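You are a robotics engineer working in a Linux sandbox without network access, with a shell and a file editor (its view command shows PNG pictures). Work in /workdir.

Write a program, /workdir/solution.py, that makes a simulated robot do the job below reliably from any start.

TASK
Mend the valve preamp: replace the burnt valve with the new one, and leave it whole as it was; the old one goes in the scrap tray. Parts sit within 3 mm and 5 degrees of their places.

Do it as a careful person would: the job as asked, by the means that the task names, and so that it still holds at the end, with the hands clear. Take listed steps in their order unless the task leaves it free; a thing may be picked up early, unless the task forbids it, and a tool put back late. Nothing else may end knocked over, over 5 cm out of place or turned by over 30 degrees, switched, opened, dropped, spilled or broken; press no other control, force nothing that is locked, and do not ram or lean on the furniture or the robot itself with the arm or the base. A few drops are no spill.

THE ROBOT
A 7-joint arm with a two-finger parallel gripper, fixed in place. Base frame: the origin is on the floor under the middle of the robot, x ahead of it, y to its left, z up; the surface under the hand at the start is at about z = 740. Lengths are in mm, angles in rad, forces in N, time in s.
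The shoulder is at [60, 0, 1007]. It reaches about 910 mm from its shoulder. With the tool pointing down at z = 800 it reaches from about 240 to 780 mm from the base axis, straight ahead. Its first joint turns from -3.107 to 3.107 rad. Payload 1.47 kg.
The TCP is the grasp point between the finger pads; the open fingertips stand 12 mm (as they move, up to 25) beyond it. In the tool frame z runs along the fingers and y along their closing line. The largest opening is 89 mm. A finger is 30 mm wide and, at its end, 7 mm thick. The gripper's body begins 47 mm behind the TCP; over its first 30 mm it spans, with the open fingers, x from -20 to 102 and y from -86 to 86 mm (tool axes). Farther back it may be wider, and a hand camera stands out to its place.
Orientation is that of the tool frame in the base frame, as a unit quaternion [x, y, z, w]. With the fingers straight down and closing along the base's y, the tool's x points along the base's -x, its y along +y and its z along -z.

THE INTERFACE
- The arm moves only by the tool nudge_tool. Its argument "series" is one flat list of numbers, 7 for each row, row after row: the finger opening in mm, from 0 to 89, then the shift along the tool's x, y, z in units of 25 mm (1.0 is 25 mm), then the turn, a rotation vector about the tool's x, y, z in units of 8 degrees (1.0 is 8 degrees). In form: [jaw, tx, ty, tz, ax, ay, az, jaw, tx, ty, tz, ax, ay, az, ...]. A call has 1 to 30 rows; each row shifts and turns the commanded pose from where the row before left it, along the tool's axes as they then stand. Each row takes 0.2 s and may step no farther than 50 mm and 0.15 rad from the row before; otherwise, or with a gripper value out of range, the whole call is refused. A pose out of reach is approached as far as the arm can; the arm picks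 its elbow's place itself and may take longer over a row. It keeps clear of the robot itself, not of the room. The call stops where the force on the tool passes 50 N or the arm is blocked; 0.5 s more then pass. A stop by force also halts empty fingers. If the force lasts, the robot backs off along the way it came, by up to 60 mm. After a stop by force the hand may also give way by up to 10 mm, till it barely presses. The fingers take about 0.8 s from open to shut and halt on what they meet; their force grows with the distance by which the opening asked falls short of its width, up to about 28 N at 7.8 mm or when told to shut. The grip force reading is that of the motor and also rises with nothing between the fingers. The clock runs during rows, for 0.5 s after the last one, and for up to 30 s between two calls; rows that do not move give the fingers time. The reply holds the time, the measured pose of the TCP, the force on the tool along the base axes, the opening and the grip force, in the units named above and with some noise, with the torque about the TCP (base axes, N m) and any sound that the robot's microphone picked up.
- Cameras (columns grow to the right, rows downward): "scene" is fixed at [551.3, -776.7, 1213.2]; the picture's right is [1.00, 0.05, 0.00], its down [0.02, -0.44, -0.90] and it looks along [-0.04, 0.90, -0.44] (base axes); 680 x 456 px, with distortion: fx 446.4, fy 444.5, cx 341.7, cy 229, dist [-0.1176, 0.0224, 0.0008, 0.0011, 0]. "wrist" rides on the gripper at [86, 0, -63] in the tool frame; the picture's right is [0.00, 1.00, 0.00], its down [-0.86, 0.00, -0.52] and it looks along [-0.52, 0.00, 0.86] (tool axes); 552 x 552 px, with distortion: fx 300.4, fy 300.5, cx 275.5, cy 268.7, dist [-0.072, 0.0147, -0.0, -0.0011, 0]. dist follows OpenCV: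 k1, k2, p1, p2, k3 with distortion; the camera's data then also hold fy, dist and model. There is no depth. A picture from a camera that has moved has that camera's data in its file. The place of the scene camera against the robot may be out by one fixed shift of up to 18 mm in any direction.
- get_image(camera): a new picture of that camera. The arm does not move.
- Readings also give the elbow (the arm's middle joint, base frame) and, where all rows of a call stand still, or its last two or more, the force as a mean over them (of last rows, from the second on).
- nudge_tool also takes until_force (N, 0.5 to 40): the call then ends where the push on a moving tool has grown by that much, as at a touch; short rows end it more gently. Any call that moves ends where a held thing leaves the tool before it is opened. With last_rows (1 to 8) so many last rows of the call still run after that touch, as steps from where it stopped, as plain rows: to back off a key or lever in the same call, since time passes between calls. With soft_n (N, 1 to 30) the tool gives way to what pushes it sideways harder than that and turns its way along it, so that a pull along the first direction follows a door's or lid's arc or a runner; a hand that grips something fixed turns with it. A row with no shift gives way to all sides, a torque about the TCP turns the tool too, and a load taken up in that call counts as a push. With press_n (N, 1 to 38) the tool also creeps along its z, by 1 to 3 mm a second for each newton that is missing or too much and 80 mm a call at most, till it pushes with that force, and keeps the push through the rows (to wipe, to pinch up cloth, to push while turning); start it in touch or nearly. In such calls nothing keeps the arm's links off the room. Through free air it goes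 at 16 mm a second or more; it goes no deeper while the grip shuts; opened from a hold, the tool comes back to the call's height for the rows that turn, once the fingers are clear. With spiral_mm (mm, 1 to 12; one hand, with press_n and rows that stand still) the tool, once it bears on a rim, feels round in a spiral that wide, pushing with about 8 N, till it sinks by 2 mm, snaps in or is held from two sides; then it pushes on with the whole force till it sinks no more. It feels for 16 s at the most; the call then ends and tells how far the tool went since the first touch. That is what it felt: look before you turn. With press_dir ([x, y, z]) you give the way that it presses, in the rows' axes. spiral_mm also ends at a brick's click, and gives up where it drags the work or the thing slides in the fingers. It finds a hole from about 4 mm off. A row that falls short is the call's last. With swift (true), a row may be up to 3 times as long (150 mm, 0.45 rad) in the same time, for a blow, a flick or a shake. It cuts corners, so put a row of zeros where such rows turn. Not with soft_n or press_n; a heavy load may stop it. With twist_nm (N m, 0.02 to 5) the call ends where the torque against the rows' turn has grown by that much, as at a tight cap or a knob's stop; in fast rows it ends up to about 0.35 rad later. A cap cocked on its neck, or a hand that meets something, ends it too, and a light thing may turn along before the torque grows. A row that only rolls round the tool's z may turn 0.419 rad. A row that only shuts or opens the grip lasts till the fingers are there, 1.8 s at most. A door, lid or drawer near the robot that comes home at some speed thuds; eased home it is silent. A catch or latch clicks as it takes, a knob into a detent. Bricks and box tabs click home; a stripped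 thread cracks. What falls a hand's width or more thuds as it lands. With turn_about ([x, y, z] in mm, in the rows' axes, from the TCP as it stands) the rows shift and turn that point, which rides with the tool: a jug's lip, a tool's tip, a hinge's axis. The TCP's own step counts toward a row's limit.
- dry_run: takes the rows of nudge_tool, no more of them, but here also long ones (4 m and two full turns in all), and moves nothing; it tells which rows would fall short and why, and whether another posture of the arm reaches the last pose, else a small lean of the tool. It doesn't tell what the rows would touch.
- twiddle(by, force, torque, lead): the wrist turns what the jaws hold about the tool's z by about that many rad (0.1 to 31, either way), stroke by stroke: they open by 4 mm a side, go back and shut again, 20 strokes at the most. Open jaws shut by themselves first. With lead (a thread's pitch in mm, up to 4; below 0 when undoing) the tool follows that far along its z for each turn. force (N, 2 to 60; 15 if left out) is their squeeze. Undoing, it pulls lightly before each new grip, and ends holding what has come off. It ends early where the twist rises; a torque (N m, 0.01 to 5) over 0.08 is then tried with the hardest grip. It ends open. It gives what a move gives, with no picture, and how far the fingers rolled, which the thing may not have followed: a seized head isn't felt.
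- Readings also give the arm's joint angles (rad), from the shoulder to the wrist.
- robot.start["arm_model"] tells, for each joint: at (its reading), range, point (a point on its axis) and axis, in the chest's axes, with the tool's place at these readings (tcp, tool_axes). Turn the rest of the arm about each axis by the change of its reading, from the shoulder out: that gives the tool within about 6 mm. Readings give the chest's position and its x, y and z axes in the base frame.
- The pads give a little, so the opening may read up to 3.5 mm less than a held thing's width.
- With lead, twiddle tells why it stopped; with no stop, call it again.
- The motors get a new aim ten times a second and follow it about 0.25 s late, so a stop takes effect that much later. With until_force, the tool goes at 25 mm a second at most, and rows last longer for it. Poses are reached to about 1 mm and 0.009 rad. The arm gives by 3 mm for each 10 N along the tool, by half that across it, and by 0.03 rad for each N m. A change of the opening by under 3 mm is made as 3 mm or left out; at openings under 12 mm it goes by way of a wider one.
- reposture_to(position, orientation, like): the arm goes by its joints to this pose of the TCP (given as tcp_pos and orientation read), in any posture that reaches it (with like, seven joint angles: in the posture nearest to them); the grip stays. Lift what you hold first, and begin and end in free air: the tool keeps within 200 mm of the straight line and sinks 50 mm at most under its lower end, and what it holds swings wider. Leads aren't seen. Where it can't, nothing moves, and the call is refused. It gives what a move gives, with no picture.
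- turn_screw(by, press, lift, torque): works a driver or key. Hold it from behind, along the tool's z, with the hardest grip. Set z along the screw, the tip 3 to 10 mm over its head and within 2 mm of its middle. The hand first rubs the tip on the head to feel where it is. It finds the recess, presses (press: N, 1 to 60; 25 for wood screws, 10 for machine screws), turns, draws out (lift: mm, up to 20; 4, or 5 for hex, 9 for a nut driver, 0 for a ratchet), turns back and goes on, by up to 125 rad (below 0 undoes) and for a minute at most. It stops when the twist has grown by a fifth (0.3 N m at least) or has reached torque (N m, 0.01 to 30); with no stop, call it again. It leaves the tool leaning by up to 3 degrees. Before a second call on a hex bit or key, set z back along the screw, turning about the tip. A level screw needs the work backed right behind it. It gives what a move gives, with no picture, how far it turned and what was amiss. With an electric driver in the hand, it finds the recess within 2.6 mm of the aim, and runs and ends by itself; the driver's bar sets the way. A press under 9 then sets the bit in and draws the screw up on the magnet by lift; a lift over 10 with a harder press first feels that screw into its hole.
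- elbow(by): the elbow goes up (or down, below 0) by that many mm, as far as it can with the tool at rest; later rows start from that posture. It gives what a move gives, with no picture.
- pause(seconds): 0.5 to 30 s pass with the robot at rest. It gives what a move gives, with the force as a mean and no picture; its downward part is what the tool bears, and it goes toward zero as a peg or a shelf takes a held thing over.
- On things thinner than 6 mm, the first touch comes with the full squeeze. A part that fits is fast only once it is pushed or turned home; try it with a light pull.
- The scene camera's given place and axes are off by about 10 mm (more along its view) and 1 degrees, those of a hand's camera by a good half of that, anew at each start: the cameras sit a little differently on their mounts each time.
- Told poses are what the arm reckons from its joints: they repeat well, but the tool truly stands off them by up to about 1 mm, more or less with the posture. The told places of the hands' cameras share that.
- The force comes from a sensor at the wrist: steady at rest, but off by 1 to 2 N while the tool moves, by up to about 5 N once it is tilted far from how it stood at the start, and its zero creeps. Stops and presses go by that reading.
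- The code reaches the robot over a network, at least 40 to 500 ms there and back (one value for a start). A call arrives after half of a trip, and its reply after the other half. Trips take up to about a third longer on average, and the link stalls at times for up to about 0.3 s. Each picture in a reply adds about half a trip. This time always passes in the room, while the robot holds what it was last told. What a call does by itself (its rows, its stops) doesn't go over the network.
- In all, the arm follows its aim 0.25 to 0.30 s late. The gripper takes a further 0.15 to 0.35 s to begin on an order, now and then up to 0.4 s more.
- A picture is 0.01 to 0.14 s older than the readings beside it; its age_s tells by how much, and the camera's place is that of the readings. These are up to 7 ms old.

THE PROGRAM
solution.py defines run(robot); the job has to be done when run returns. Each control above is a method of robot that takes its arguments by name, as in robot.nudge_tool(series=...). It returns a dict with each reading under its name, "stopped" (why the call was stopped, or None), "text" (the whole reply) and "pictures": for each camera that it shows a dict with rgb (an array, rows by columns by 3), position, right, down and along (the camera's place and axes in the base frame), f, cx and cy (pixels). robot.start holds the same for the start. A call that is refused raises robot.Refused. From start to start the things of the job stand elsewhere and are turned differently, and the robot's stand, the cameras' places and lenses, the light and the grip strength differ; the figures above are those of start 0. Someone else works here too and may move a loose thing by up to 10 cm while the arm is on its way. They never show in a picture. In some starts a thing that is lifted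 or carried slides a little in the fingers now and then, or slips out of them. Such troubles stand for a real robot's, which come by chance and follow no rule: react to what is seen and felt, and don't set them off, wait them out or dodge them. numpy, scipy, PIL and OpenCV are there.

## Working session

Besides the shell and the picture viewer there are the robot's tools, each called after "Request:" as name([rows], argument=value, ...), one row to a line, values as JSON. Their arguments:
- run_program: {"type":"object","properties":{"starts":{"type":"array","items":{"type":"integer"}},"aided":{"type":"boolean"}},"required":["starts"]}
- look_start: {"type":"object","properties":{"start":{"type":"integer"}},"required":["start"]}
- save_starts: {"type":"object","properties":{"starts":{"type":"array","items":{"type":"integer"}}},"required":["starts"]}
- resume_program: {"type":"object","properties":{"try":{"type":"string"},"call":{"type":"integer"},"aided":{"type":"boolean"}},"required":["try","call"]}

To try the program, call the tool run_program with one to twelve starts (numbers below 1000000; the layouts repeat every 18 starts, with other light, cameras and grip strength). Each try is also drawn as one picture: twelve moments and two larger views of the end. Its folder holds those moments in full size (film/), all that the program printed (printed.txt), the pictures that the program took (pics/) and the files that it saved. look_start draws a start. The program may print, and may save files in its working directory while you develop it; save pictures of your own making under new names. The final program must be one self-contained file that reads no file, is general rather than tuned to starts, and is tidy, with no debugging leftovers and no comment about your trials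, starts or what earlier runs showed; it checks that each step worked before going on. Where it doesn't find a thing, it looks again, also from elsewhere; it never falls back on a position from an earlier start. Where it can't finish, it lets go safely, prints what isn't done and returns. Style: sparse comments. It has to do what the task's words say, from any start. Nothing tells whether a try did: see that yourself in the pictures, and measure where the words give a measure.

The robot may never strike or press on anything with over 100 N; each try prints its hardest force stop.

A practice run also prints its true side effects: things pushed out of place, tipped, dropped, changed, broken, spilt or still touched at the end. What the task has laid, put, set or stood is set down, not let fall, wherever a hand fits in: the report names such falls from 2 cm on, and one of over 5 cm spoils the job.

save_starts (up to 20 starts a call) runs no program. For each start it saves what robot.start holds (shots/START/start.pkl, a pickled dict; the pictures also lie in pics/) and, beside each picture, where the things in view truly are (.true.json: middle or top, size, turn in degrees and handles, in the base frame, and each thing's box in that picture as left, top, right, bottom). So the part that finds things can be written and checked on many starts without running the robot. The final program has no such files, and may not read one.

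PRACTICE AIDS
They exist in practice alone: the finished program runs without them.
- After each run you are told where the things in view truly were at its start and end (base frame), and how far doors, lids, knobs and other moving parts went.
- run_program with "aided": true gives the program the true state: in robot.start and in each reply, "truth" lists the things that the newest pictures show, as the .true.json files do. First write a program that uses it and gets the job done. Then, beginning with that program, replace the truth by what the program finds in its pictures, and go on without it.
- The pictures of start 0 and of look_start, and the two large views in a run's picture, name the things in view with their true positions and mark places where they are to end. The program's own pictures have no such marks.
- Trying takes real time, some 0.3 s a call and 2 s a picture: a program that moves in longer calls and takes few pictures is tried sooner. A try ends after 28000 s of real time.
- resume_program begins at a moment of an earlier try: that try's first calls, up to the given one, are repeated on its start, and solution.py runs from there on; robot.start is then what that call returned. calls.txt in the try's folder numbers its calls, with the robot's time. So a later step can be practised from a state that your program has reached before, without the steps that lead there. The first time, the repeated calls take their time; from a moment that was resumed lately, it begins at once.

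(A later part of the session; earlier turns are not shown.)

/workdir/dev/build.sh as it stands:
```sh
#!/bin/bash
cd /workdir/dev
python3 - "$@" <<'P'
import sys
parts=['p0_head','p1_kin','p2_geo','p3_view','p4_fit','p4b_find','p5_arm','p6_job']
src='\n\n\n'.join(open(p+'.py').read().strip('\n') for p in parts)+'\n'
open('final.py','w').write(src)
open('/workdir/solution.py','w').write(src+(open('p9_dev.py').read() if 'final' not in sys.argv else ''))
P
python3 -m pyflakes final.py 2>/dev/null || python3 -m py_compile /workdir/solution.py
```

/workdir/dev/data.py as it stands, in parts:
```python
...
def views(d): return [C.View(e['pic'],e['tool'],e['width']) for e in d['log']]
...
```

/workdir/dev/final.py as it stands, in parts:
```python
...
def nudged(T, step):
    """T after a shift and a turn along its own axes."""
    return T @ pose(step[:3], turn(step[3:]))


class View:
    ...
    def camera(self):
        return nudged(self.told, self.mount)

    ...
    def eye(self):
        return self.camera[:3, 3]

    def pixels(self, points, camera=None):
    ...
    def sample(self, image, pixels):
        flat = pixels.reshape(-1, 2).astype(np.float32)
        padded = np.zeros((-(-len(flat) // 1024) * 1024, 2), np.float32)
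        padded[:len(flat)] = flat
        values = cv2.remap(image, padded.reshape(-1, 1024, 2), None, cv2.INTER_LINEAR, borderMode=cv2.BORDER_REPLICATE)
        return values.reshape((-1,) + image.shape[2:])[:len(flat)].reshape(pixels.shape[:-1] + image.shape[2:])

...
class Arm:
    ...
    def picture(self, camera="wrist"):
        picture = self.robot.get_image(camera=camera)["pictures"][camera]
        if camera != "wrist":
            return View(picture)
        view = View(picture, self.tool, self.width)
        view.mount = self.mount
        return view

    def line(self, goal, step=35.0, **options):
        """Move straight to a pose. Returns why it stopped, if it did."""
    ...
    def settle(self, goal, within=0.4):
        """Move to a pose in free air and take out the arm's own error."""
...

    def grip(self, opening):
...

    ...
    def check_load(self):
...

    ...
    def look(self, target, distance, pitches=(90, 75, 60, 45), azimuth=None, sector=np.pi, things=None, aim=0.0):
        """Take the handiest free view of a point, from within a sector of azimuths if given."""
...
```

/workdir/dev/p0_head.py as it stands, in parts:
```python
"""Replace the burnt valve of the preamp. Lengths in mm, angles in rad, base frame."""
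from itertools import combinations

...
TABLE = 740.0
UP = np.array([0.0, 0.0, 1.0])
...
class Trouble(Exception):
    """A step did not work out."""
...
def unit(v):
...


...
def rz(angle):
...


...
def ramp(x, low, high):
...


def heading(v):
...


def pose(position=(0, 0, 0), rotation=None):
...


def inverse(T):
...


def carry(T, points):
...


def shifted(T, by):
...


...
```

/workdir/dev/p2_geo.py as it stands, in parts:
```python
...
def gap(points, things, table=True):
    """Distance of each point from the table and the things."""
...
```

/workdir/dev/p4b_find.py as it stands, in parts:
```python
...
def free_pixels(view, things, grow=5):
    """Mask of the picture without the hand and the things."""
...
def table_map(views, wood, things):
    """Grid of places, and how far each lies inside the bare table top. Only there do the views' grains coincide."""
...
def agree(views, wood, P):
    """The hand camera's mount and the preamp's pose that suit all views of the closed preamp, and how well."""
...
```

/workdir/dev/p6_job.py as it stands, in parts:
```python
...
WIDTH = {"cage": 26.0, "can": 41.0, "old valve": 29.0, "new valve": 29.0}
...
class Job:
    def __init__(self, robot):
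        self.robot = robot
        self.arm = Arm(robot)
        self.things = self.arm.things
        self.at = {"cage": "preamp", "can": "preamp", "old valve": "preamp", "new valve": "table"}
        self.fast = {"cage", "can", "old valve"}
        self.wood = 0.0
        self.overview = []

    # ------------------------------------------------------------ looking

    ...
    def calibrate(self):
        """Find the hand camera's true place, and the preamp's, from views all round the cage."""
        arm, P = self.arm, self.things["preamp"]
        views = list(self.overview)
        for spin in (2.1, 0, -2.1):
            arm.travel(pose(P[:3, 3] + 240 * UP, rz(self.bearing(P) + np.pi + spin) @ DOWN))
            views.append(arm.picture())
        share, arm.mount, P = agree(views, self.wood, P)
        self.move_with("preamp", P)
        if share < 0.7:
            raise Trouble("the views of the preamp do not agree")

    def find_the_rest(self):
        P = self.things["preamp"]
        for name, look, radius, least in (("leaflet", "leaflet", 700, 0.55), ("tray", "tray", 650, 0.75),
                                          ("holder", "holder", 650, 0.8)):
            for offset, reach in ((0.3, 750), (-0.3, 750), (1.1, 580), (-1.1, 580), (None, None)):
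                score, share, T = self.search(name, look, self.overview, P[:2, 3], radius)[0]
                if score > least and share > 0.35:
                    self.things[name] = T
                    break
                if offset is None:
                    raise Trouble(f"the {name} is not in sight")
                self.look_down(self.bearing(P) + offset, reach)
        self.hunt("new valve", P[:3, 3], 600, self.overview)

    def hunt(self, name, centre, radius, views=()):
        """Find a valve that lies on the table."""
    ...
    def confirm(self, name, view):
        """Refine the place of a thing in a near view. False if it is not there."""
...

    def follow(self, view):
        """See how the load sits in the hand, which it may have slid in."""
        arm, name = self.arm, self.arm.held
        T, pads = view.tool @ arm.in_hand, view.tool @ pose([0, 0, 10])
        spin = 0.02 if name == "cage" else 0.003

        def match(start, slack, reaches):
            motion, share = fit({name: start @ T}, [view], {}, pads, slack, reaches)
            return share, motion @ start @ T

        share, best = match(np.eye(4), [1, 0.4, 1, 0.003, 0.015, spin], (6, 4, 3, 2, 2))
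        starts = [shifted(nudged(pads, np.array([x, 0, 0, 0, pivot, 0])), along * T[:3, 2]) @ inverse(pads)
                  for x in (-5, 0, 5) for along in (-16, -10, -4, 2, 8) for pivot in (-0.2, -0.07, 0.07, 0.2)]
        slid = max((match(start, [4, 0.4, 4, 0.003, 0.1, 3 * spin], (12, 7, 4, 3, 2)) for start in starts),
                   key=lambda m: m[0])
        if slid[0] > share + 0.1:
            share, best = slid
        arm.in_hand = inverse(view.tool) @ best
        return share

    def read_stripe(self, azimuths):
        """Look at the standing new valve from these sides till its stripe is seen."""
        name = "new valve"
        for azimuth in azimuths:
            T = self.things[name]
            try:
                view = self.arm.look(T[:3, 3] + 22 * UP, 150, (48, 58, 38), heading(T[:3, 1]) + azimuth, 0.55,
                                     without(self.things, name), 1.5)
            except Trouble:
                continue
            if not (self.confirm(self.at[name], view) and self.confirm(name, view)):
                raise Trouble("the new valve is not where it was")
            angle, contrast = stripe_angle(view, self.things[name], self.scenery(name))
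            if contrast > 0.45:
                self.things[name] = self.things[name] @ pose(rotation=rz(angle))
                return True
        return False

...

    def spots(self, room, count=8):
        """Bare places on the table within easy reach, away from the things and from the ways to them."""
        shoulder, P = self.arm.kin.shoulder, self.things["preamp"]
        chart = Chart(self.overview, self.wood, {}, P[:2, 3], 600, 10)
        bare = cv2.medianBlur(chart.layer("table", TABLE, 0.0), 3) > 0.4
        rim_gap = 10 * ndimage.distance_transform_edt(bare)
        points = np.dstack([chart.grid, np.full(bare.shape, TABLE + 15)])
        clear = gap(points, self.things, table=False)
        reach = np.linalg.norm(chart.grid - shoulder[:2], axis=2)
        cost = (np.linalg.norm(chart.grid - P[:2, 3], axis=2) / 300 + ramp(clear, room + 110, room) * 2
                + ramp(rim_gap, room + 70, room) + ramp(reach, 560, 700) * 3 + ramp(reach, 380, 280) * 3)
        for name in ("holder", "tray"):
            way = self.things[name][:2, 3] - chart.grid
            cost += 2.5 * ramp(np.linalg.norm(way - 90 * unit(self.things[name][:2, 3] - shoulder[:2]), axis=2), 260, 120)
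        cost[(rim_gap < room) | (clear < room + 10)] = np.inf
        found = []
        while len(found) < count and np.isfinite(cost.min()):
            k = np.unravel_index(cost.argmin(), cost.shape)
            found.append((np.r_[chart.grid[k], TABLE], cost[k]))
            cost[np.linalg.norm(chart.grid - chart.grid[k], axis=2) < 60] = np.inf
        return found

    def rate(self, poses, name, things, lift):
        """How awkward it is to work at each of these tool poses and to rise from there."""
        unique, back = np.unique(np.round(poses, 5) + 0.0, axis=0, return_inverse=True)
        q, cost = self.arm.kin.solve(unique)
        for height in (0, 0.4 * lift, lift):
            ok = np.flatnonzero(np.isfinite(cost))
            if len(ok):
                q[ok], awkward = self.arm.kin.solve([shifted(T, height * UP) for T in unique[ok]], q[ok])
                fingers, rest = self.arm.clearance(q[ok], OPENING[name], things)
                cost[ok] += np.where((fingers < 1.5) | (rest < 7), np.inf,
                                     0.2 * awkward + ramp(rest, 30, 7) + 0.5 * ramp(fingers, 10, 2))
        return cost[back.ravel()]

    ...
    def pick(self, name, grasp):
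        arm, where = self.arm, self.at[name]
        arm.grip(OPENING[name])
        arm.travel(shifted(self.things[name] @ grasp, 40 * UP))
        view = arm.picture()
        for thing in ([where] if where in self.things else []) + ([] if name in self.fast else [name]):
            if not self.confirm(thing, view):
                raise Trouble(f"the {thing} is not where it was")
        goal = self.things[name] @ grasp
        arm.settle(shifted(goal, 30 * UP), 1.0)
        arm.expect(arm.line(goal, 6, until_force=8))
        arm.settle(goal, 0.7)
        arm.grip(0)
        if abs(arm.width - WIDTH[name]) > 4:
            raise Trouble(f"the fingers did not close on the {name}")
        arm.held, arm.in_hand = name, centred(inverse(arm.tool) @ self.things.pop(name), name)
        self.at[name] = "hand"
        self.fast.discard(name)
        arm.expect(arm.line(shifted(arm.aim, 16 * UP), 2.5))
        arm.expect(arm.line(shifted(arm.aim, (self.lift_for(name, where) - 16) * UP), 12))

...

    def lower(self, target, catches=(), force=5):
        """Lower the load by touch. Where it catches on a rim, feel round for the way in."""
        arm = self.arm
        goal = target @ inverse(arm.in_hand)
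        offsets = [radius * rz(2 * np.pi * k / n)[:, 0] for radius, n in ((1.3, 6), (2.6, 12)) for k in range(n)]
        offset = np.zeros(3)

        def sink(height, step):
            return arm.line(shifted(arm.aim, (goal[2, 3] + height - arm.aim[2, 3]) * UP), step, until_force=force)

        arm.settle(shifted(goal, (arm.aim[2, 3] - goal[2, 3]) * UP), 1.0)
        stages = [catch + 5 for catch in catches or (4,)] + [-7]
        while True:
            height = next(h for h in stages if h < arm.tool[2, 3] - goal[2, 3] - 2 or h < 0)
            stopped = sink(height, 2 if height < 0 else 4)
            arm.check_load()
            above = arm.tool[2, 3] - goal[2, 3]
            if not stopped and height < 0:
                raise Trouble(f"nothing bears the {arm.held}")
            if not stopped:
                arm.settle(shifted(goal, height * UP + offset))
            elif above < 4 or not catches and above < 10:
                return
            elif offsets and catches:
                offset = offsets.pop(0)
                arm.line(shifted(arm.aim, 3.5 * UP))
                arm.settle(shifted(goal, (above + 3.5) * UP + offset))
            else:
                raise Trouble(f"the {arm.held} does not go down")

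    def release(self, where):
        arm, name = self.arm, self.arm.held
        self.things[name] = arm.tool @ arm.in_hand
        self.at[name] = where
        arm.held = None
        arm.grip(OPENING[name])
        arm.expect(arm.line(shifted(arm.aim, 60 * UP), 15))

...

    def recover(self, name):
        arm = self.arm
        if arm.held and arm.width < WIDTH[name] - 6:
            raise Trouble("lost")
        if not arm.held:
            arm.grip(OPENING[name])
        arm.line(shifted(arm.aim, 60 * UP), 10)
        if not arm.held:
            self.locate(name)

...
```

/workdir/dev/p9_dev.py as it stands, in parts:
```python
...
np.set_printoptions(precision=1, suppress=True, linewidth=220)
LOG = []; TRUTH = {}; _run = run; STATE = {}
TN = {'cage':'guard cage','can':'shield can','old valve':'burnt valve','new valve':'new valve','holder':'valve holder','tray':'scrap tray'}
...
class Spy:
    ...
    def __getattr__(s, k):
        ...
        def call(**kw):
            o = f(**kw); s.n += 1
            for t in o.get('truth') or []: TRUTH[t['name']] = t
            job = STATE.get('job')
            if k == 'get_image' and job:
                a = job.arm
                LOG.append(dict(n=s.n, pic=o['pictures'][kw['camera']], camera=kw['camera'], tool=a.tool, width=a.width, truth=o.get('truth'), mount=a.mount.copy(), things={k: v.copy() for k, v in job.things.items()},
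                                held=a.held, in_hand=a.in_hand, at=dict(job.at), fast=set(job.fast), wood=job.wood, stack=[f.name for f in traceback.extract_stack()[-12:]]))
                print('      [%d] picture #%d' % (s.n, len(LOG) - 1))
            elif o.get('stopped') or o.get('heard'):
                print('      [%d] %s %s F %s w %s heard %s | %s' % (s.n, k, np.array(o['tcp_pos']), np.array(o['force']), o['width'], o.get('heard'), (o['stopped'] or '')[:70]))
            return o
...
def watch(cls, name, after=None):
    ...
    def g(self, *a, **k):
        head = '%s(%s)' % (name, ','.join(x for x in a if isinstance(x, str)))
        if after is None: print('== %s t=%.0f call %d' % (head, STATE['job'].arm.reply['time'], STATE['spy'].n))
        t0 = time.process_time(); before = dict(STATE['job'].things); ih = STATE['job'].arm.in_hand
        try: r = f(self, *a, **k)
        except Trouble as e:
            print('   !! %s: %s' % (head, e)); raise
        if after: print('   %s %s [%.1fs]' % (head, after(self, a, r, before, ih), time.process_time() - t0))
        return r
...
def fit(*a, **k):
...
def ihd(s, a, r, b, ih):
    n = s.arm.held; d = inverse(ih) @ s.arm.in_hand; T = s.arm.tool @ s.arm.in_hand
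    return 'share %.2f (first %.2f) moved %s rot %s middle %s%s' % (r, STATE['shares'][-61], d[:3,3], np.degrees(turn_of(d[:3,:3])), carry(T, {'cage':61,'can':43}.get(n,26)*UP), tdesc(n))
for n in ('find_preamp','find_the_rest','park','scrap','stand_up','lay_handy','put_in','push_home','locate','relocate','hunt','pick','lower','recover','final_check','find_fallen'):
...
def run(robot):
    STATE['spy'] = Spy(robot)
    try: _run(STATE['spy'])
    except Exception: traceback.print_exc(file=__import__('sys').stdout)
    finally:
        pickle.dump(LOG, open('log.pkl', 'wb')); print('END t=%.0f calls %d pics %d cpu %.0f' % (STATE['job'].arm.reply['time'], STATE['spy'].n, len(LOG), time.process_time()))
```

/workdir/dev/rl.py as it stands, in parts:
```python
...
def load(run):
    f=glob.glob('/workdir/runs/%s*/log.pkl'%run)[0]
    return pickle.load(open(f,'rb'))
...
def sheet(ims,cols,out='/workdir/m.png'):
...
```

View /workdir/m.png

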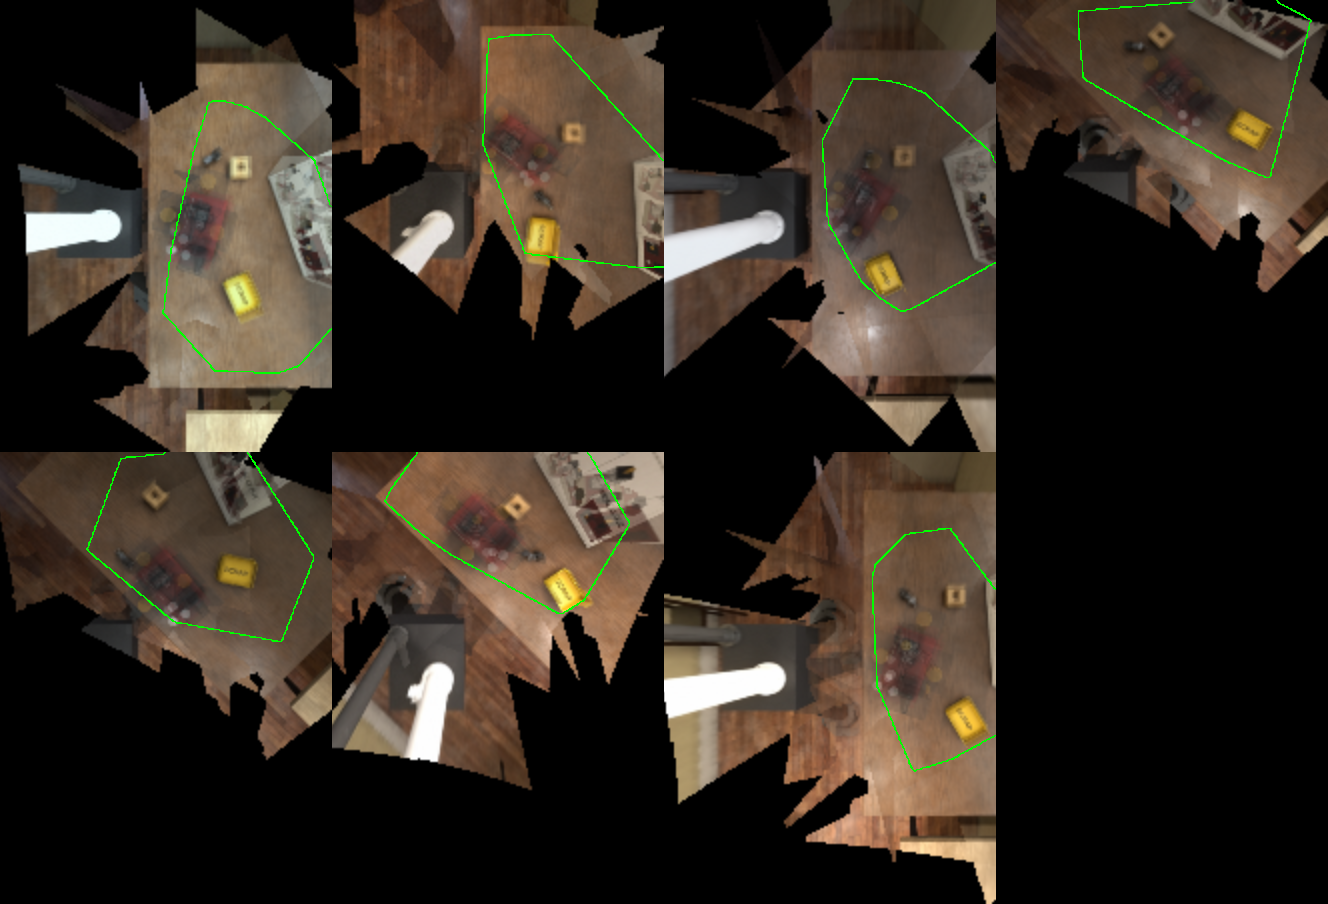

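```bash
cd /workdir; python3 - <<'E'
p='dev/p6_job.py'; s=open(p).read()
def sub(a,b,new):
    global s
    i=s.index(a); j=s.index(b,i); s=s[:i]+new+s[j:]
sub('    def follow(','    def read_stripe','''    def follow(self, view):
        """See how the load sits in the hand, which it may have slid in."""
        arm, name = self.arm, self.arm.held
        T, pads = view.tool @ arm.in_hand, view.tool @ pose([0, 0, 10])
        spins = (-0.1, 0, 0.1) if name == "cage" else (0,)

        def match(x, along, pivot, spin, slack):
            start = shifted(nudged(pads, np.array([x, 0, 0, 0, pivot, 0])), along * T[:3, 2]) @ inverse(pads)
            start = start @ T @ pose(rotation=rz(spin))
            slack = [*slack, 0.04 if name == "cage" else 0.003]
            motion, share = fit({name: start}, [view], {}, pads, slack, (9, 6, 4, 3, 2, 2))
            return share, motion @ start

        share, best = match(0, 0, 0, 0, [1, 0.4, 1, 0.003, 0.008])
        for pivots, play, margin in (((0,), 0.008, 0.04), ((-0.25, -0.15, -0.06, 0.06, 0.15, 0.25), 0.06, 0.1)):
            if share + margin < 0.95:
                starts = product((-4, 0, 4), (-16, -12, -8, -4, 0, 4), pivots, spins)
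                slid = max((match(*start, [3, 0.4, 3, 0.003, play]) for start in starts), key=lambda m: m[0])
                if slid[0] > share + margin:
                    share, best = slid
        arm.in_hand = inverse(view.tool) @ best
        return share

''')
sub('    def spots(','    def rate(','''    def spots(self, room, count=8):
        """Bare places on the table within easy reach, away from the things and from the ways to them."""
        shoulder, P = self.arm.kin.shoulder, self.things["preamp"]
        points, inside = self.table
        grid = points[..., :2]
        clear = gap(points + 15 * UP, self.things, table=False)
        reach = np.linalg.norm(grid - shoulder[:2], axis=2)
        cost = (np.linalg.norm(grid - P[:2, 3], axis=2) / 300 + ramp(clear, room + 110, room) * 2
                + ramp(inside, room + 60, room - 30) * 1.5 + ramp(reach, 560, 700) * 3 + ramp(reach, 380, 280) * 3)
        for name in ("holder", "tray"):
            way = self.things[name][:2, 3] - grid
            cost += 2.5 * ramp(np.linalg.norm(way - 90 * unit(self.things[name][:2, 3] - shoulder[:2]), axis=2), 260, 120)
        cost[(inside < room - 30) | (clear < room + 10)] = np.inf
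        found = []
        while len(found) < count and np.isfinite(cost.min()):
            k = np.unravel_index(cost.argmin(), cost.shape)
            found.append((points[k], cost[k]))
            cost[np.linalg.norm(grid - grid[k], axis=2) < 60] = np.inf
        return found

''')
s=s.replace('''        self.hunt("new valve", P[:3, 3], 600, self.overview)
''','''        self.table = table_map(self.overview + self.round_views, self.wood, self.things)
        self.hunt("new valve", P[:3, 3], 600, self.overview)
''')
s=s.replace('''        views = list(self.overview)
        for spin in (2.1, 0, -2.1):''','''        self.round_views = []
        for spin in (2.1, 0, -2.1):''').replace("            views.append(arm.picture())\n        share, arm.mount, P = agree(views,","            self.round_views.append(arm.picture())\n        share, arm.mount, P = agree(self.overview + self.round_views,")
s=s.replace("        self.overview = []\n\n    # ---","        self.overview, self.round_views = [], []\n        self.table = None\n\n    # ---")
s=s.replace('''        for thing in ([where] if where in self.things else []) + ([] if name in self.fast else [name]):
            if not self.confirm(thing, view):
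                raise Trouble(f"the {thing} is not where it was")
''','''        mark = where if where in self.things else name
        if not self.confirm(mark, view):
            raise Trouble(f"the {mark} is not where it was")
''')
sub('    def lower(','    def release','''    def lower(self, target, catches=(), force=5):
        """Lower the load by touch. Where it catches on a rim, look again and feel round for the way in."""
        arm = self.arm
        offsets = [radius * rz(2 * np.pi * k / n)[:, 0] for radius, n in ((0, 1), (1.3, 6), (2.6, 12)) for k in range(n)]
        stages = [catch + 5 for catch in catches or (4,)] + [-7]
        tries = 0

        def goal(height):
            return shifted(target @ inverse(arm.in_hand), height * UP + offsets[tries])

        def above():
            return arm.tool[2, 3] - goal(0)[2, 3]

        arm.settle(goal(above()), 1.0)
        while True:
            height = next(h for h in stages if h < above() - 2 or h < 0)
            stopped = arm.line(shifted(arm.aim, (height - above()) * UP), 2 if height < 0 else 4, until_force=force)
            arm.check_load()
            if not stopped and height < 0:
                raise Trouble(f"nothing bears the {arm.held}")
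            if not stopped:
                arm.settle(goal(height))
            elif above() < (4 if catches else 9):
                return
            elif catches and tries + 1 < len(offsets):
                arm.line(shifted(arm.aim, 4 * UP))
                was = arm.in_hand
                if tries % 3 == 0:
                    self.follow(arm.picture())
                corner = [[30, 0, 0], [0, 30, 0]]
                slid = np.abs(carry(was, corner) - carry(arm.in_hand, corner)).max() > 1.5
                tries += 0 if slid and not tries else 1
                arm.settle(goal(above()))
            else:
                raise Trouble(f"the {arm.held} does not go down")

''')
s=s.replace('''        if arm.held and arm.width < WIDTH[name] - 6:
            raise Trouble("lost")
''','''        if arm.held and arm.width < WIDTH[name] - 6:
            T = arm.tool @ arm.in_hand
            arm.held = None
            arm.line(shifted(arm.aim, 60 * UP), 10)
            arm.grip(89)
            self.find_fallen(name, T)
''')
s=s.replace('''    def recover(''','''    def find_fallen(self, name, T):
        azimuth = None
        for _ in range(3):
            view = self.arm.look([*T[:2, 3], TABLE + 60], 330, (75, 60), azimuth, np.pi if azimuth is None else 0.6, {})
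            azimuth = heading(view.camera[:3, 2]) + 2.1
        raise Trouble("lost")

    def recover(''')
open(p,'w').write(s)
p='dev/p0_head.py'; s=open(p).read()
s=s.replace("import combinations","import combinations, product")
open(p,'w').write(s)
p='dev/p9_dev.py'; s=open(p).read()
s=s.replace("LOG = []; TRUTH","""import builtins
_OUT = open('log.txt', 'w')
def print(*a, **k):
    t = ' '.join(str(x) for x in a); _OUT.write(t + '\\n'); _OUT.flush()
    if t.startswith(('END', 'Not done', 'Done', 'Traceback')): builtins.print(t[-900:])
LOG = []; TRUTH""")
s=s.replace("except Exception: traceback.print_exc(file=__import__('sys').stdout)","except Exception: print('Traceback ' + traceback.format_exc()[-500:])")
s=s.replace("STATE['shares'][-61]","STATE['shares'][STATE['mark']]").replace("t0 = time.process_time(); before","STATE['mark'] = len(STATE.setdefault('shares', [])); t0 = time.process_time(); before")
s=s.replace("(o['stopped'] or '')[:70]","(o['stopped'] or '').replace('the force on the tool changed by as much as was asked','touch')[:50]")
open(p,'w').write(s)
E
dev/build.sh; cat > dev/sum.sh <<'E'
#!/bin/bash
for d in /workdir/runs/$1*; do echo "--- $(basename $d): pecks $(awk '/== lower/{n=0;f=1} f&&/touch/{n++} /release|!!/{if(f)printf "%d ",n-1;f=0}' $d/log.txt) | $(tail -1 $d/log.txt)"; grep -E '!!|False|left the|thud|crack|INJECT|find_fallen' $d/log.txt | grep -v -E '!! (park|scrap|put_in|stand_up|lay_handy|recover)' | cut -c1-${2:-130} | uniq | head -${3:-12}; done
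E
chmod +x dev/sum.sh
```

```text
(no output)
```

Request:
run_program(starts=[1,7,8,9,10,11,12,13,14,15,16,17], aided=true)

```text
start 1: the program ran to its end; ended at 415 s after 234 calls; force stops 0; side effects: none; picture: runs/018_start1/film.png
truly, at the start (base frame, mm): valve preamp middle [396.0, 313.0, 792.0], turned -37.0 degrees; new valve middle [478.0, 116.0, 755.0], turned 38.0 degrees; shield can middle [349.0, 333.0, 843.0], turned -37.0 degrees; guard cage middle [349.0, 333.0, 855.0], turned -37.0 degrees; scrap tray top [471.0, -36.0, 744.0], turned -97.0 degrees
truly, at the end (base frame, mm): valve preamp middle [396.0, 313.0, 792.0], turned -37.0 degrees; shield can middle [349.0, 333.0, 843.0], turned -37.0 degrees; guard cage middle [349.0, 333.0, 855.0], turned -37.0 degrees; burnt valve middle [478.0, -38.0, 759.0], turned -7.0 degrees; scrap tray top [471.0, -36.0, 744.0], turned -97.0 degrees; valve holder middle [590.0, 370.0, 751.0], turned -90.0 degrees
END t=415 calls 234 pics 27 cpu 43

start 7: the program ran to its end; ended at 46 s after 23 calls; force stops 0; side effects: none; picture: runs/018_start7/film.png
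truly, at the start (base frame, mm): valve preamp middle [382.0, 270.0, 792.0], turned -47.0 degrees; new valve middle [237.0, 456.0, 755.0], turned -37.0 degrees; shield can middle [340.0, 299.0, 843.0], turned -47.0 degrees; guard cage middle [340.0, 299.0, 855.0], turned -47.0 degrees; scrap tray top [533.0, 341.0, 744.0], turned -55.0 degrees; scrap tray middle [533.0, 341.0, 752.0], turned -55.0 degrees
truly, at the end (base frame, mm): valve preamp middle [382.0, 270.0, 792.0], turned -47.0 degrees; new valve middle [237.0, 456.0, 755.0], turned -37.0 degrees; shield can middle [340.0, 299.0, 843.0], turned -47.0 degrees; guard cage middle [340.0, 299.0, 855.0], turned -47.0 degrees; scrap tray top [533.0, 341.0, 744.0], turned -55.0 degrees
Traceback n.py", line 1511, in run
    try: _run(STATE['spy'])
         ~~~~^^^^^^^^^^^^^^
  File "solution.py", line 1443, in run
    Job(robot).work()
    ~~~~~~~~~~~~~~~^^
  File "solution.py", line 1430, in work
    self.find_the_rest()
    ~~~~~~~~~~~~~~~~~~^^
  File "solution.py", line 1481, in g
    try: r = f(self, *a, **k)
             ~^^^^^^^^^^^^^^^
  File "solution.py", line 1029, in find_the_rest
    raise Trouble(f"the {name} is not in sight")
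<run_path>.Trouble: the holder is not in sight

END t=46 calls 23 pics 11 cpu 16

start 8: the program ran to its end; ended at 422 s after 233 calls; force stops 0; side effects: none; picture: runs/018_start8/film.png
truly, at the start (base frame, mm): valve preamp middle [438.0, -468.0, 792.0], turned -72.0 degrees; new valve middle [686.0, -349.0, 755.0], turned -66.0 degrees; shield can middle [411.0, -424.0, 843.0], turned -72.0 degrees; guard cage middle [411.0, -424.0, 855.0], turned -72.0 degrees; scrap tray top [274.0, -613.0, 744.0], turned -133.0 degrees; scrap tray middle [274.0, -613.0, 752.0], turned -133.0 degrees
truly, at the end (base frame, mm): valve preamp middle [438.0, -468.0, 792.0], turned -72.0 degrees; shield can middle [411.0, -424.0, 843.0], turned -71.0 degrees; guard cage middle [411.0, -424.0, 855.0], turned -72.0 degrees; burnt valve middle [273.0, -608.0, 759.0], turned 137.0 degrees; scrap tray top [274.0, -613.0, 744.0], turned -133.0 degrees; scrap tray middle [274.0, -613.0, 752.0], turned -133.0 degrees
END t=422 calls 231 pics 24 cpu 41

start 9: the program ran to its end; ended at 444 s after 255 calls; force stops 0; side effects: none; picture: runs/018_start9/film.png
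truly, at the start (base frame, mm): valve preamp middle [564.0, -90.0, 792.0], turned -78.0 degrees; new valve middle [752.0, 98.0, 755.0], turned -140.0 degrees; shield can middle [541.0, -44.0, 843.0], turned -78.0 degrees; guard cage middle [541.0, -44.0, 855.0], turned -78.0 degrees; scrap tray top [754.0, -280.0, 744.0], turned -87.0 degrees
truly, at the end (base frame, mm): valve preamp middle [564.0, -90.0, 792.0], turned -78.0 degrees; shield can middle [542.0, -44.0, 843.0], turned -78.0 degrees; guard cage middle [542.0, -44.0, 855.0], turned -78.0 degrees; burnt valve middle [762.0, -278.0, 760.0], turned -179.0 degrees; scrap tray top [754.0, -280.0, 744.0], turned -87.0 degrees; scrap tray middle [754.0, -280.0, 752.0], turned -87.0 degrees
END t=444 calls 254 pics 28 cpu 45

start 10: the program ran to its end; ended at 535 s after 295 calls; force stops 0; side effects: none; picture: runs/018_start10/film.png
truly, at the start (base frame, mm): valve preamp middle [212.0, 458.0, 792.0], turned -49.0 degrees; new valve middle [343.0, 699.0, 755.0], turned 67.0 degrees; shield can middle [170.0, 488.0, 843.0], turned -49.0 degrees; guard cage middle [170.0, 488.0, 855.0], turned -49.0 degrees; scrap tray top [594.0, 355.0, 744.0], turned -14.0 degrees; valve holder middle [256.0, 658.0, 751.0], turned -82.0 degrees; scrap tray middle [594.0, 355.0, 752.0], turned -14.0 degrees
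truly, at the end (base frame, mm): valve preamp middle [212.0, 458.0, 792.0], turned -49.0 degrees; shield can middle [170.0, 488.0, 843.0], turned -49.0 degrees; guard cage middle [170.0, 488.0, 855.0], turned -49.0 degrees; burnt valve middle [592.0, 357.0, 760.0], turned -106.0 degrees; scrap tray top [594.0, 355.0, 744.0], turned -14.0 degrees; valve holder middle [256.0, 658.0, 751.0], turned -82.0 degrees
END t=535 calls 295 pics 38 cpu 63

start 11: the program ran to its end; ended at 260 s after 119 calls; force stops 0; side effects: none; picture: runs/018_start11/film.png
truly, at the start (base frame, mm): valve preamp middle [316.0, 364.0, 792.0], turned -37.0 degrees; new valve middle [213.0, 495.0, 755.0], turned -141.0 degrees; shield can middle [269.0, 385.0, 843.0], turned -37.0 degrees; guard cage middle [269.0, 385.0, 855.0], turned -37.0 degrees; scrap tray top [595.0, 256.0, 744.0], turned -42.0 degrees; valve holder middle [262.0, 644.0, 751.0], turned -45.0 degrees
truly, at the end (base frame, mm): valve preamp middle [316.0, 364.0, 792.0], turned -37.0 degrees; new valve middle [213.0, 495.0, 755.0], turned -141.0 degrees; shield can middle [269.0, 385.0, 843.0], turned -37.0 degrees; guard cage middle [269.0, 385.0, 855.0], turned -37.0 degrees; valve holder middle [262.0, 644.0, 751.0], turned -45.0 degrees; preamp leaflet middle [563.0, 680.0, 873.0], turned -42.0 degrees
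END t=260 calls 115 pics 33 cpu 84

start 12: the program ran to its end; ended at 212 s after 126 calls; force stops 0; side effects: none; picture: runs/018_start12/film.png
truly, at the start (base frame, mm): valve preamp middle [210.0, 522.0, 792.0], turned -57.0 degrees; new valve middle [132.0, 757.0, 756.0], turned -35.0 degrees; shield can middle [172.0, 558.0, 843.0], turned -57.0 degrees; guard cage middle [172.0, 558.0, 855.0], turned -57.0 degrees; scrap tray top [429.0, 386.0, 744.0], turned -60.0 degrees
truly, at the end (base frame, mm): valve preamp middle [210.0, 522.0, 792.0], turned -57.0 degrees; new valve middle [228.0, 749.0, 788.0], turned -83.0 degrees; shield can middle [172.0, 558.0, 843.0], turned -57.0 degrees; guard cage middle [172.0, 558.0, 855.0], turned -57.0 degrees; scrap tray top [429.0, 386.0, 744.0], turned -60.0 degrees
END t=212 calls 125 pics 27 cpu 43

start 13: the program ran to its end; ended at 580 s after 366 calls; force stops 0; side effects: none; picture: runs/018_start13/film.png
truly, at the start (base frame, mm): valve preamp middle [364.0, 324.0, 792.0], turned -20.0 degrees; new valve middle [193.0, 505.0, 755.0], turned 34.0 degrees; shield can middle [313.0, 329.0, 843.0], turned -20.0 degrees; guard cage middle [313.0, 329.0, 855.0], turned -20.0 degrees; scrap tray top [701.0, 420.0, 744.0], turned -56.0 degrees; valve holder middle [297.0, 679.0, 751.0], turned -45.0 degrees
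truly, at the end (base frame, mm): valve preamp middle [364.0, 324.0, 792.0], turned -20.0 degrees; new valve middle [296.0, 508.0, 755.0], turned 162.0 degrees; shield can middle [313.0, 329.0, 843.0], turned -20.0 degrees; guard cage middle [313.0, 329.0, 855.0], turned -20.0 degrees; scrap tray top [701.0, 420.0, 744.0], turned -56.0 degrees; valve holder middle [297.0, 679.0, 751.0], turned -45.0 degrees; preamp leaflet middle [546.0, 775.0, 873.0], turned -59.0 degrees
END t=580 calls 366 pics 56 cpu 104

start 14: the program ran to its end; ended at 412 s after 243 calls; force stops 0; side effects: none; picture: runs/018_start14/film.png
truly, at the start (base frame, mm): valve preamp middle [497.0, 275.0, 792.0], turned -37.0 degrees; new valve middle [343.0, 386.0, 755.0], turned 137.0 degrees; shield can middle [450.0, 296.0, 843.0], turned -37.0 degrees; guard cage middle [450.0, 296.0, 855.0], turned -37.0 degrees; scrap tray top [730.0, 343.0, 744.0], turned -41.0 degrees; scrap tray middle [730.0, 343.0, 752.0], turned -41.0 degrees; valve holder middle [403.0, 643.0, 751.0], turned -45.0 degrees
truly, at the end (base frame, mm): valve preamp middle [497.0, 275.0, 792.0], turned -37.0 degrees; shield can middle [450.0, 296.0, 843.0], turned -37.0 degrees; guard cage middle [450.0, 296.0, 855.0], turned -37.0 degrees; burnt valve middle [721.0, 338.0, 759.0], turned -132.0 degrees; scrap tray top [730.0, 343.0, 744.0], turned -41.0 degrees; scrap tray middle [730.0, 343.0, 752.0], turned -41.0 degrees
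END t=412 calls 242 pics 27 cpu 47

start 15: the program ran to its end; ended at 192 s after 127 calls; force stops 0; side effects: none; picture: runs/018_start15/film.png
truly, at the start (base frame, mm): valve preamp middle [196.0, 579.0, 792.0], turned -42.0 degrees; new valve middle [278.0, 712.0, 755.0], turned -111.0 degrees; shield can middle [151.0, 604.0, 843.0], turned -42.0 degrees; guard cage middle [151.0, 604.0, 855.0], turned -42.0 degrees; scrap tray top [383.0, 405.0, 744.0], turned -29.0 degrees; scrap tray middle [383.0, 405.0, 752.0], turned -29.0 degrees
truly, at the end (base frame, mm): valve preamp middle [196.0, 579.0, 792.0], turned -42.0 degrees; new valve middle [261.0, 797.0, 788.0], turned -163.0 degrees; shield can middle [151.0, 604.0, 843.0], turned -42.0 degrees; guard cage middle [151.0, 604.0, 855.0], turned -42.0 degrees; scrap tray top [383.0, 405.0, 744.0], turned -29.0 degrees
END t=192 calls 126 pics 27 cpu 45

start 16: the program ran to its end; ended at 392 s after 261 calls; force stops 0; side effects: none; picture: runs/018_start16/film.png
truly, at the start (base frame, mm): valve preamp middle [537.0, 168.0, 792.0], turned -84.0 degrees; new valve middle [729.0, 84.0, 755.0], turned 155.0 degrees; shield can middle [520.0, 217.0, 843.0], turned -84.0 degrees; guard cage middle [520.0, 217.0, 855.0], turned -84.0 degrees; scrap tray top [562.0, -61.0, 744.0], turned -168.0 degrees
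truly, at the end (base frame, mm): valve preamp middle [537.0, 168.0, 792.0], turned -84.0 degrees; shield can middle [520.0, 217.0, 843.0], turned -85.0 degrees; guard cage middle [520.0, 217.0, 855.0], turned -84.0 degrees; burnt valve middle [563.0, -62.0, 759.0], turned 6.0 degrees; scrap tray top [562.0, -61.0, 744.0], turned -168.0 degrees; valve holder middle [690.0, 170.0, 751.0], turned -90.0 degrees; scrap tray middle [562.0, -61.0, 752.0], turned -168.0 degrees
END t=392 calls 260 pics 27 cpu 45

start 17: the program ran to its end; ended at 357 s after 237 calls; force stops 0; side effects: none; picture: runs/018_start17/film.png
truly, at the start (base frame, mm): valve preamp middle [501.0, -2.0, 792.0], turned -95.0 degrees; new valve middle [662.0, 240.0, 755.0], turned -173.0 degrees; shield can middle [494.0, 49.0, 843.0], turned -95.0 degrees; guard cage middle [494.0, 49.0, 855.0], turned -95.0 degrees; scrap tray top [738.0, 22.0, 744.0], turned -113.0 degrees; scrap tray middle [738.0, 22.0, 752.0], turned -113.0 degrees
truly, at the end (base frame, mm): valve preamp middle [501.0, -2.0, 792.0], turned -95.0 degrees; shield can middle [494.0, 49.0, 843.0], turned -95.0 degrees; guard cage middle [494.0, 49.0, 855.0], turned -95.0 degrees; burnt valve middle [744.0, 20.0, 759.0], turned -23.0 degrees; scrap tray top [738.0, 22.0, 744.0], turned -113.0 degrees; scrap tray middle [738.0, 22.0, 752.0], turned -113.0 degrees
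END t=356 calls 237 pics 26 cpu 53
```

```bash
cd /workdir; dev/sum.sh 018
```

```text
--- 018_start1: pecks 0 0 0 0 0 0 0 0  | END t=415 calls 234 pics 27 cpu 43
--- 018_start10: pecks 0 1 0 0 0 2 1 0 1  | END t=535 calls 295 pics 38 cpu 63
   !! plan(new valve,holder): the hand cannot take the new valve to the holder
--- 018_start11: pecks  | END t=260 calls 115 pics 33 cpu 84
   !! plan(new valve,holder): the hand cannot take the new valve to the holder
   !! plan(new valve,table): the hand cannot take the new valve to the table
   !! plan(new valve,holder): the hand cannot take the new valve to the holder
   !! plan(new valve,table): the hand cannot take the new valve to the table
   !! plan(new valve,holder): the hand cannot take the new valve to the holder
   !! plan(new valve,table): the hand cannot take the new valve to the table
   !! plan(new valve,holder): the hand cannot take the new valve to the holder
   !! plan(new valve,table): the hand cannot take the new valve to the table
   !! plan(new valve,holder): the hand cannot take the new valve to the holder
   !! plan(new valve,table): the hand cannot take the new valve to the table
   !! plan(new valve,holder): the hand cannot take the new valve to the holder
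   !! plan(new valve,table): the hand cannot take the new valve to the table
--- 018_start12: pecks 0 0  | END t=212 calls 125 pics 27 cpu 43
   !! plan(new valve,holder): the hand cannot take the new valve to the holder
   !! plan(cage,table): the hand cannot take the cage to the table
--- 018_start13: pecks 0 0 0 0 0 0 0 0 0 0 0 0 0 0 0 0  | END t=580 calls 366 pics 56 cpu 104
   !! plan(new valve,holder): the hand cannot take the new valve to the holder
--- 018_start14: pecks 0 0 0 0 0 0 0 0  | END t=412 calls 242 pics 27 cpu 47
   !! plan(new valve,holder): the hand cannot take the new valve to the holder
--- 018_start15: pecks 0 0  | END t=192 calls 126 pics 27 cpu 45
   !! plan(new valve,holder): the hand cannot take the new valve to the holder
   !! plan(cage,table): the hand cannot take the cage to the table
--- 018_start16: pecks 0 0 0 0 0 0 0 0  | END t=392 calls 260 pics 27 cpu 45
   !! plan(new valve,holder): the hand cannot take the new valve to the holder
--- 018_start17: pecks 2 0 0 0 0 2 0  | END t=356 calls 237 pics 26 cpu 53
--- 018_start7: pecks  | END t=46 calls 23 pics 11 cpu 16
   !! find_the_rest(): the holder is not in sight
--- 018_start8: pecks 0 0 0 0 0 0 0  | END t=422 calls 231 pics 24 cpu 41
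--- 018_start9: pecks 0 0 0 0 0 0 2 0  | END t=444 calls 254 pics 28 cpu 45
```

```bash
cd /workdir/dev; grep search ../runs/018_start7/log.txt | cut -c1-160; cat > t20.py <<'E'
from rl import *
ims=[]
for k in (7,11,12,13,15):
    L=load('018_start%d/'%k); n=next((i for i,e in enumerate(L) if 'inspect_lying' in e['stack']),len(L)-2); e=L[n]
    V=[view(x) for x in L[1:n]]
    for v in V: v.mount=e['mount']
    th=L[n+1]['things']
    pts,ins=C.table_map(V,e['wood'],th); pts=np.dstack([cv2.resize(pts[...,i],None,fx=4,fy=4) for i in range(3)])
    im=np.zeros(pts.shape,np.uint8); best=np.full(pts.shape[:2],1e9)
    for v in V:
        if v.eye[2]<1150: continue
        uv=v.pixels(pts); m=(v.sample(C.free_pixels(v,{}),uv)>0.99)&((uv>2)&(uv<v.size-3)).all(2); d=np.linalg.norm(pts-v.eye,axis=2); m&=d<best
        im[m]=v.sample(v.smooth,uv)[m][:,::-1]; best[m]=d[m]
    ins=cv2.resize(ins,None,fx=4,fy=4); im=cv2.convertScaleAbs(im,alpha=1.4)
    im[(ins>2)&(ins<5)]=(0,255,0); r=np.linalg.norm(pts[...,:2]-[60,0],axis=2); im[np.abs(r-700)<1]=(255,0,0); im[np.abs(C.gap(pts+5*C.UP,th,False))<1.2]=(255,0,255)
    ims.append(im[::-1][:560,320:])
sheet(ims,3)
E
sed -i "s#'/workdir/runs/%s\*/log.pkl'%run#('/workdir/runs/%s*/log.pkl'%run).replace('/*','')#" rl.py; rm -f ../m.png; python3 t20.py
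```

```text
   search(leaflet,leaflet) 0.77 0.82 [605.6 531.7] -38 | 0.56 0.48 [695.5 461.2] -38 [2.6s]
   search(tray,tray) 0.90 0.82 [533.8 336.7] 124 | 0.70 0.33 [498.1 388.7] 125 | truth [533.0, 341.0, 752.0] yaw -55.0 tilt 0 [1.2s]
   search(holder,holder) 0.72 1.00 [298.5 608.5] 45 | 0.65 0.36 [921.6   2.2] 35 | truth [297.0, 608.0, 751.0] yaw -45.0 tilt 0 [0.9s]
   search(holder,holder) 0.76 0.94 [298.3 608.9] 45 | 0.65 0.36 [921.6   2.2] 35 | truth [297.0, 608.0, 751.0] yaw -45.0 tilt 0 [1.0s]
   search(holder,holder) 0.76 0.94 [298.3 608.9] 45 | 0.64 0.39 [331.1 576.9] 47 | truth [297.0, 608.0, 751.0] yaw -45.0 tilt 0 [1.1s]
   search(holder,holder) 0.76 0.95 [298.1 608.9] 45 | 0.64 0.41 [331. 577.] 47 | truth [297.0, 608.0, 751.0] yaw -45.0 tilt 0 [1.3s]
   search(holder,holder) 0.76 0.95 [298.1 608.9] 45 | 0.64 0.41 [331. 577.] 47 | truth [297.0, 608.0, 751.0] yaw -45.0 tilt 0 [1.1s]
```

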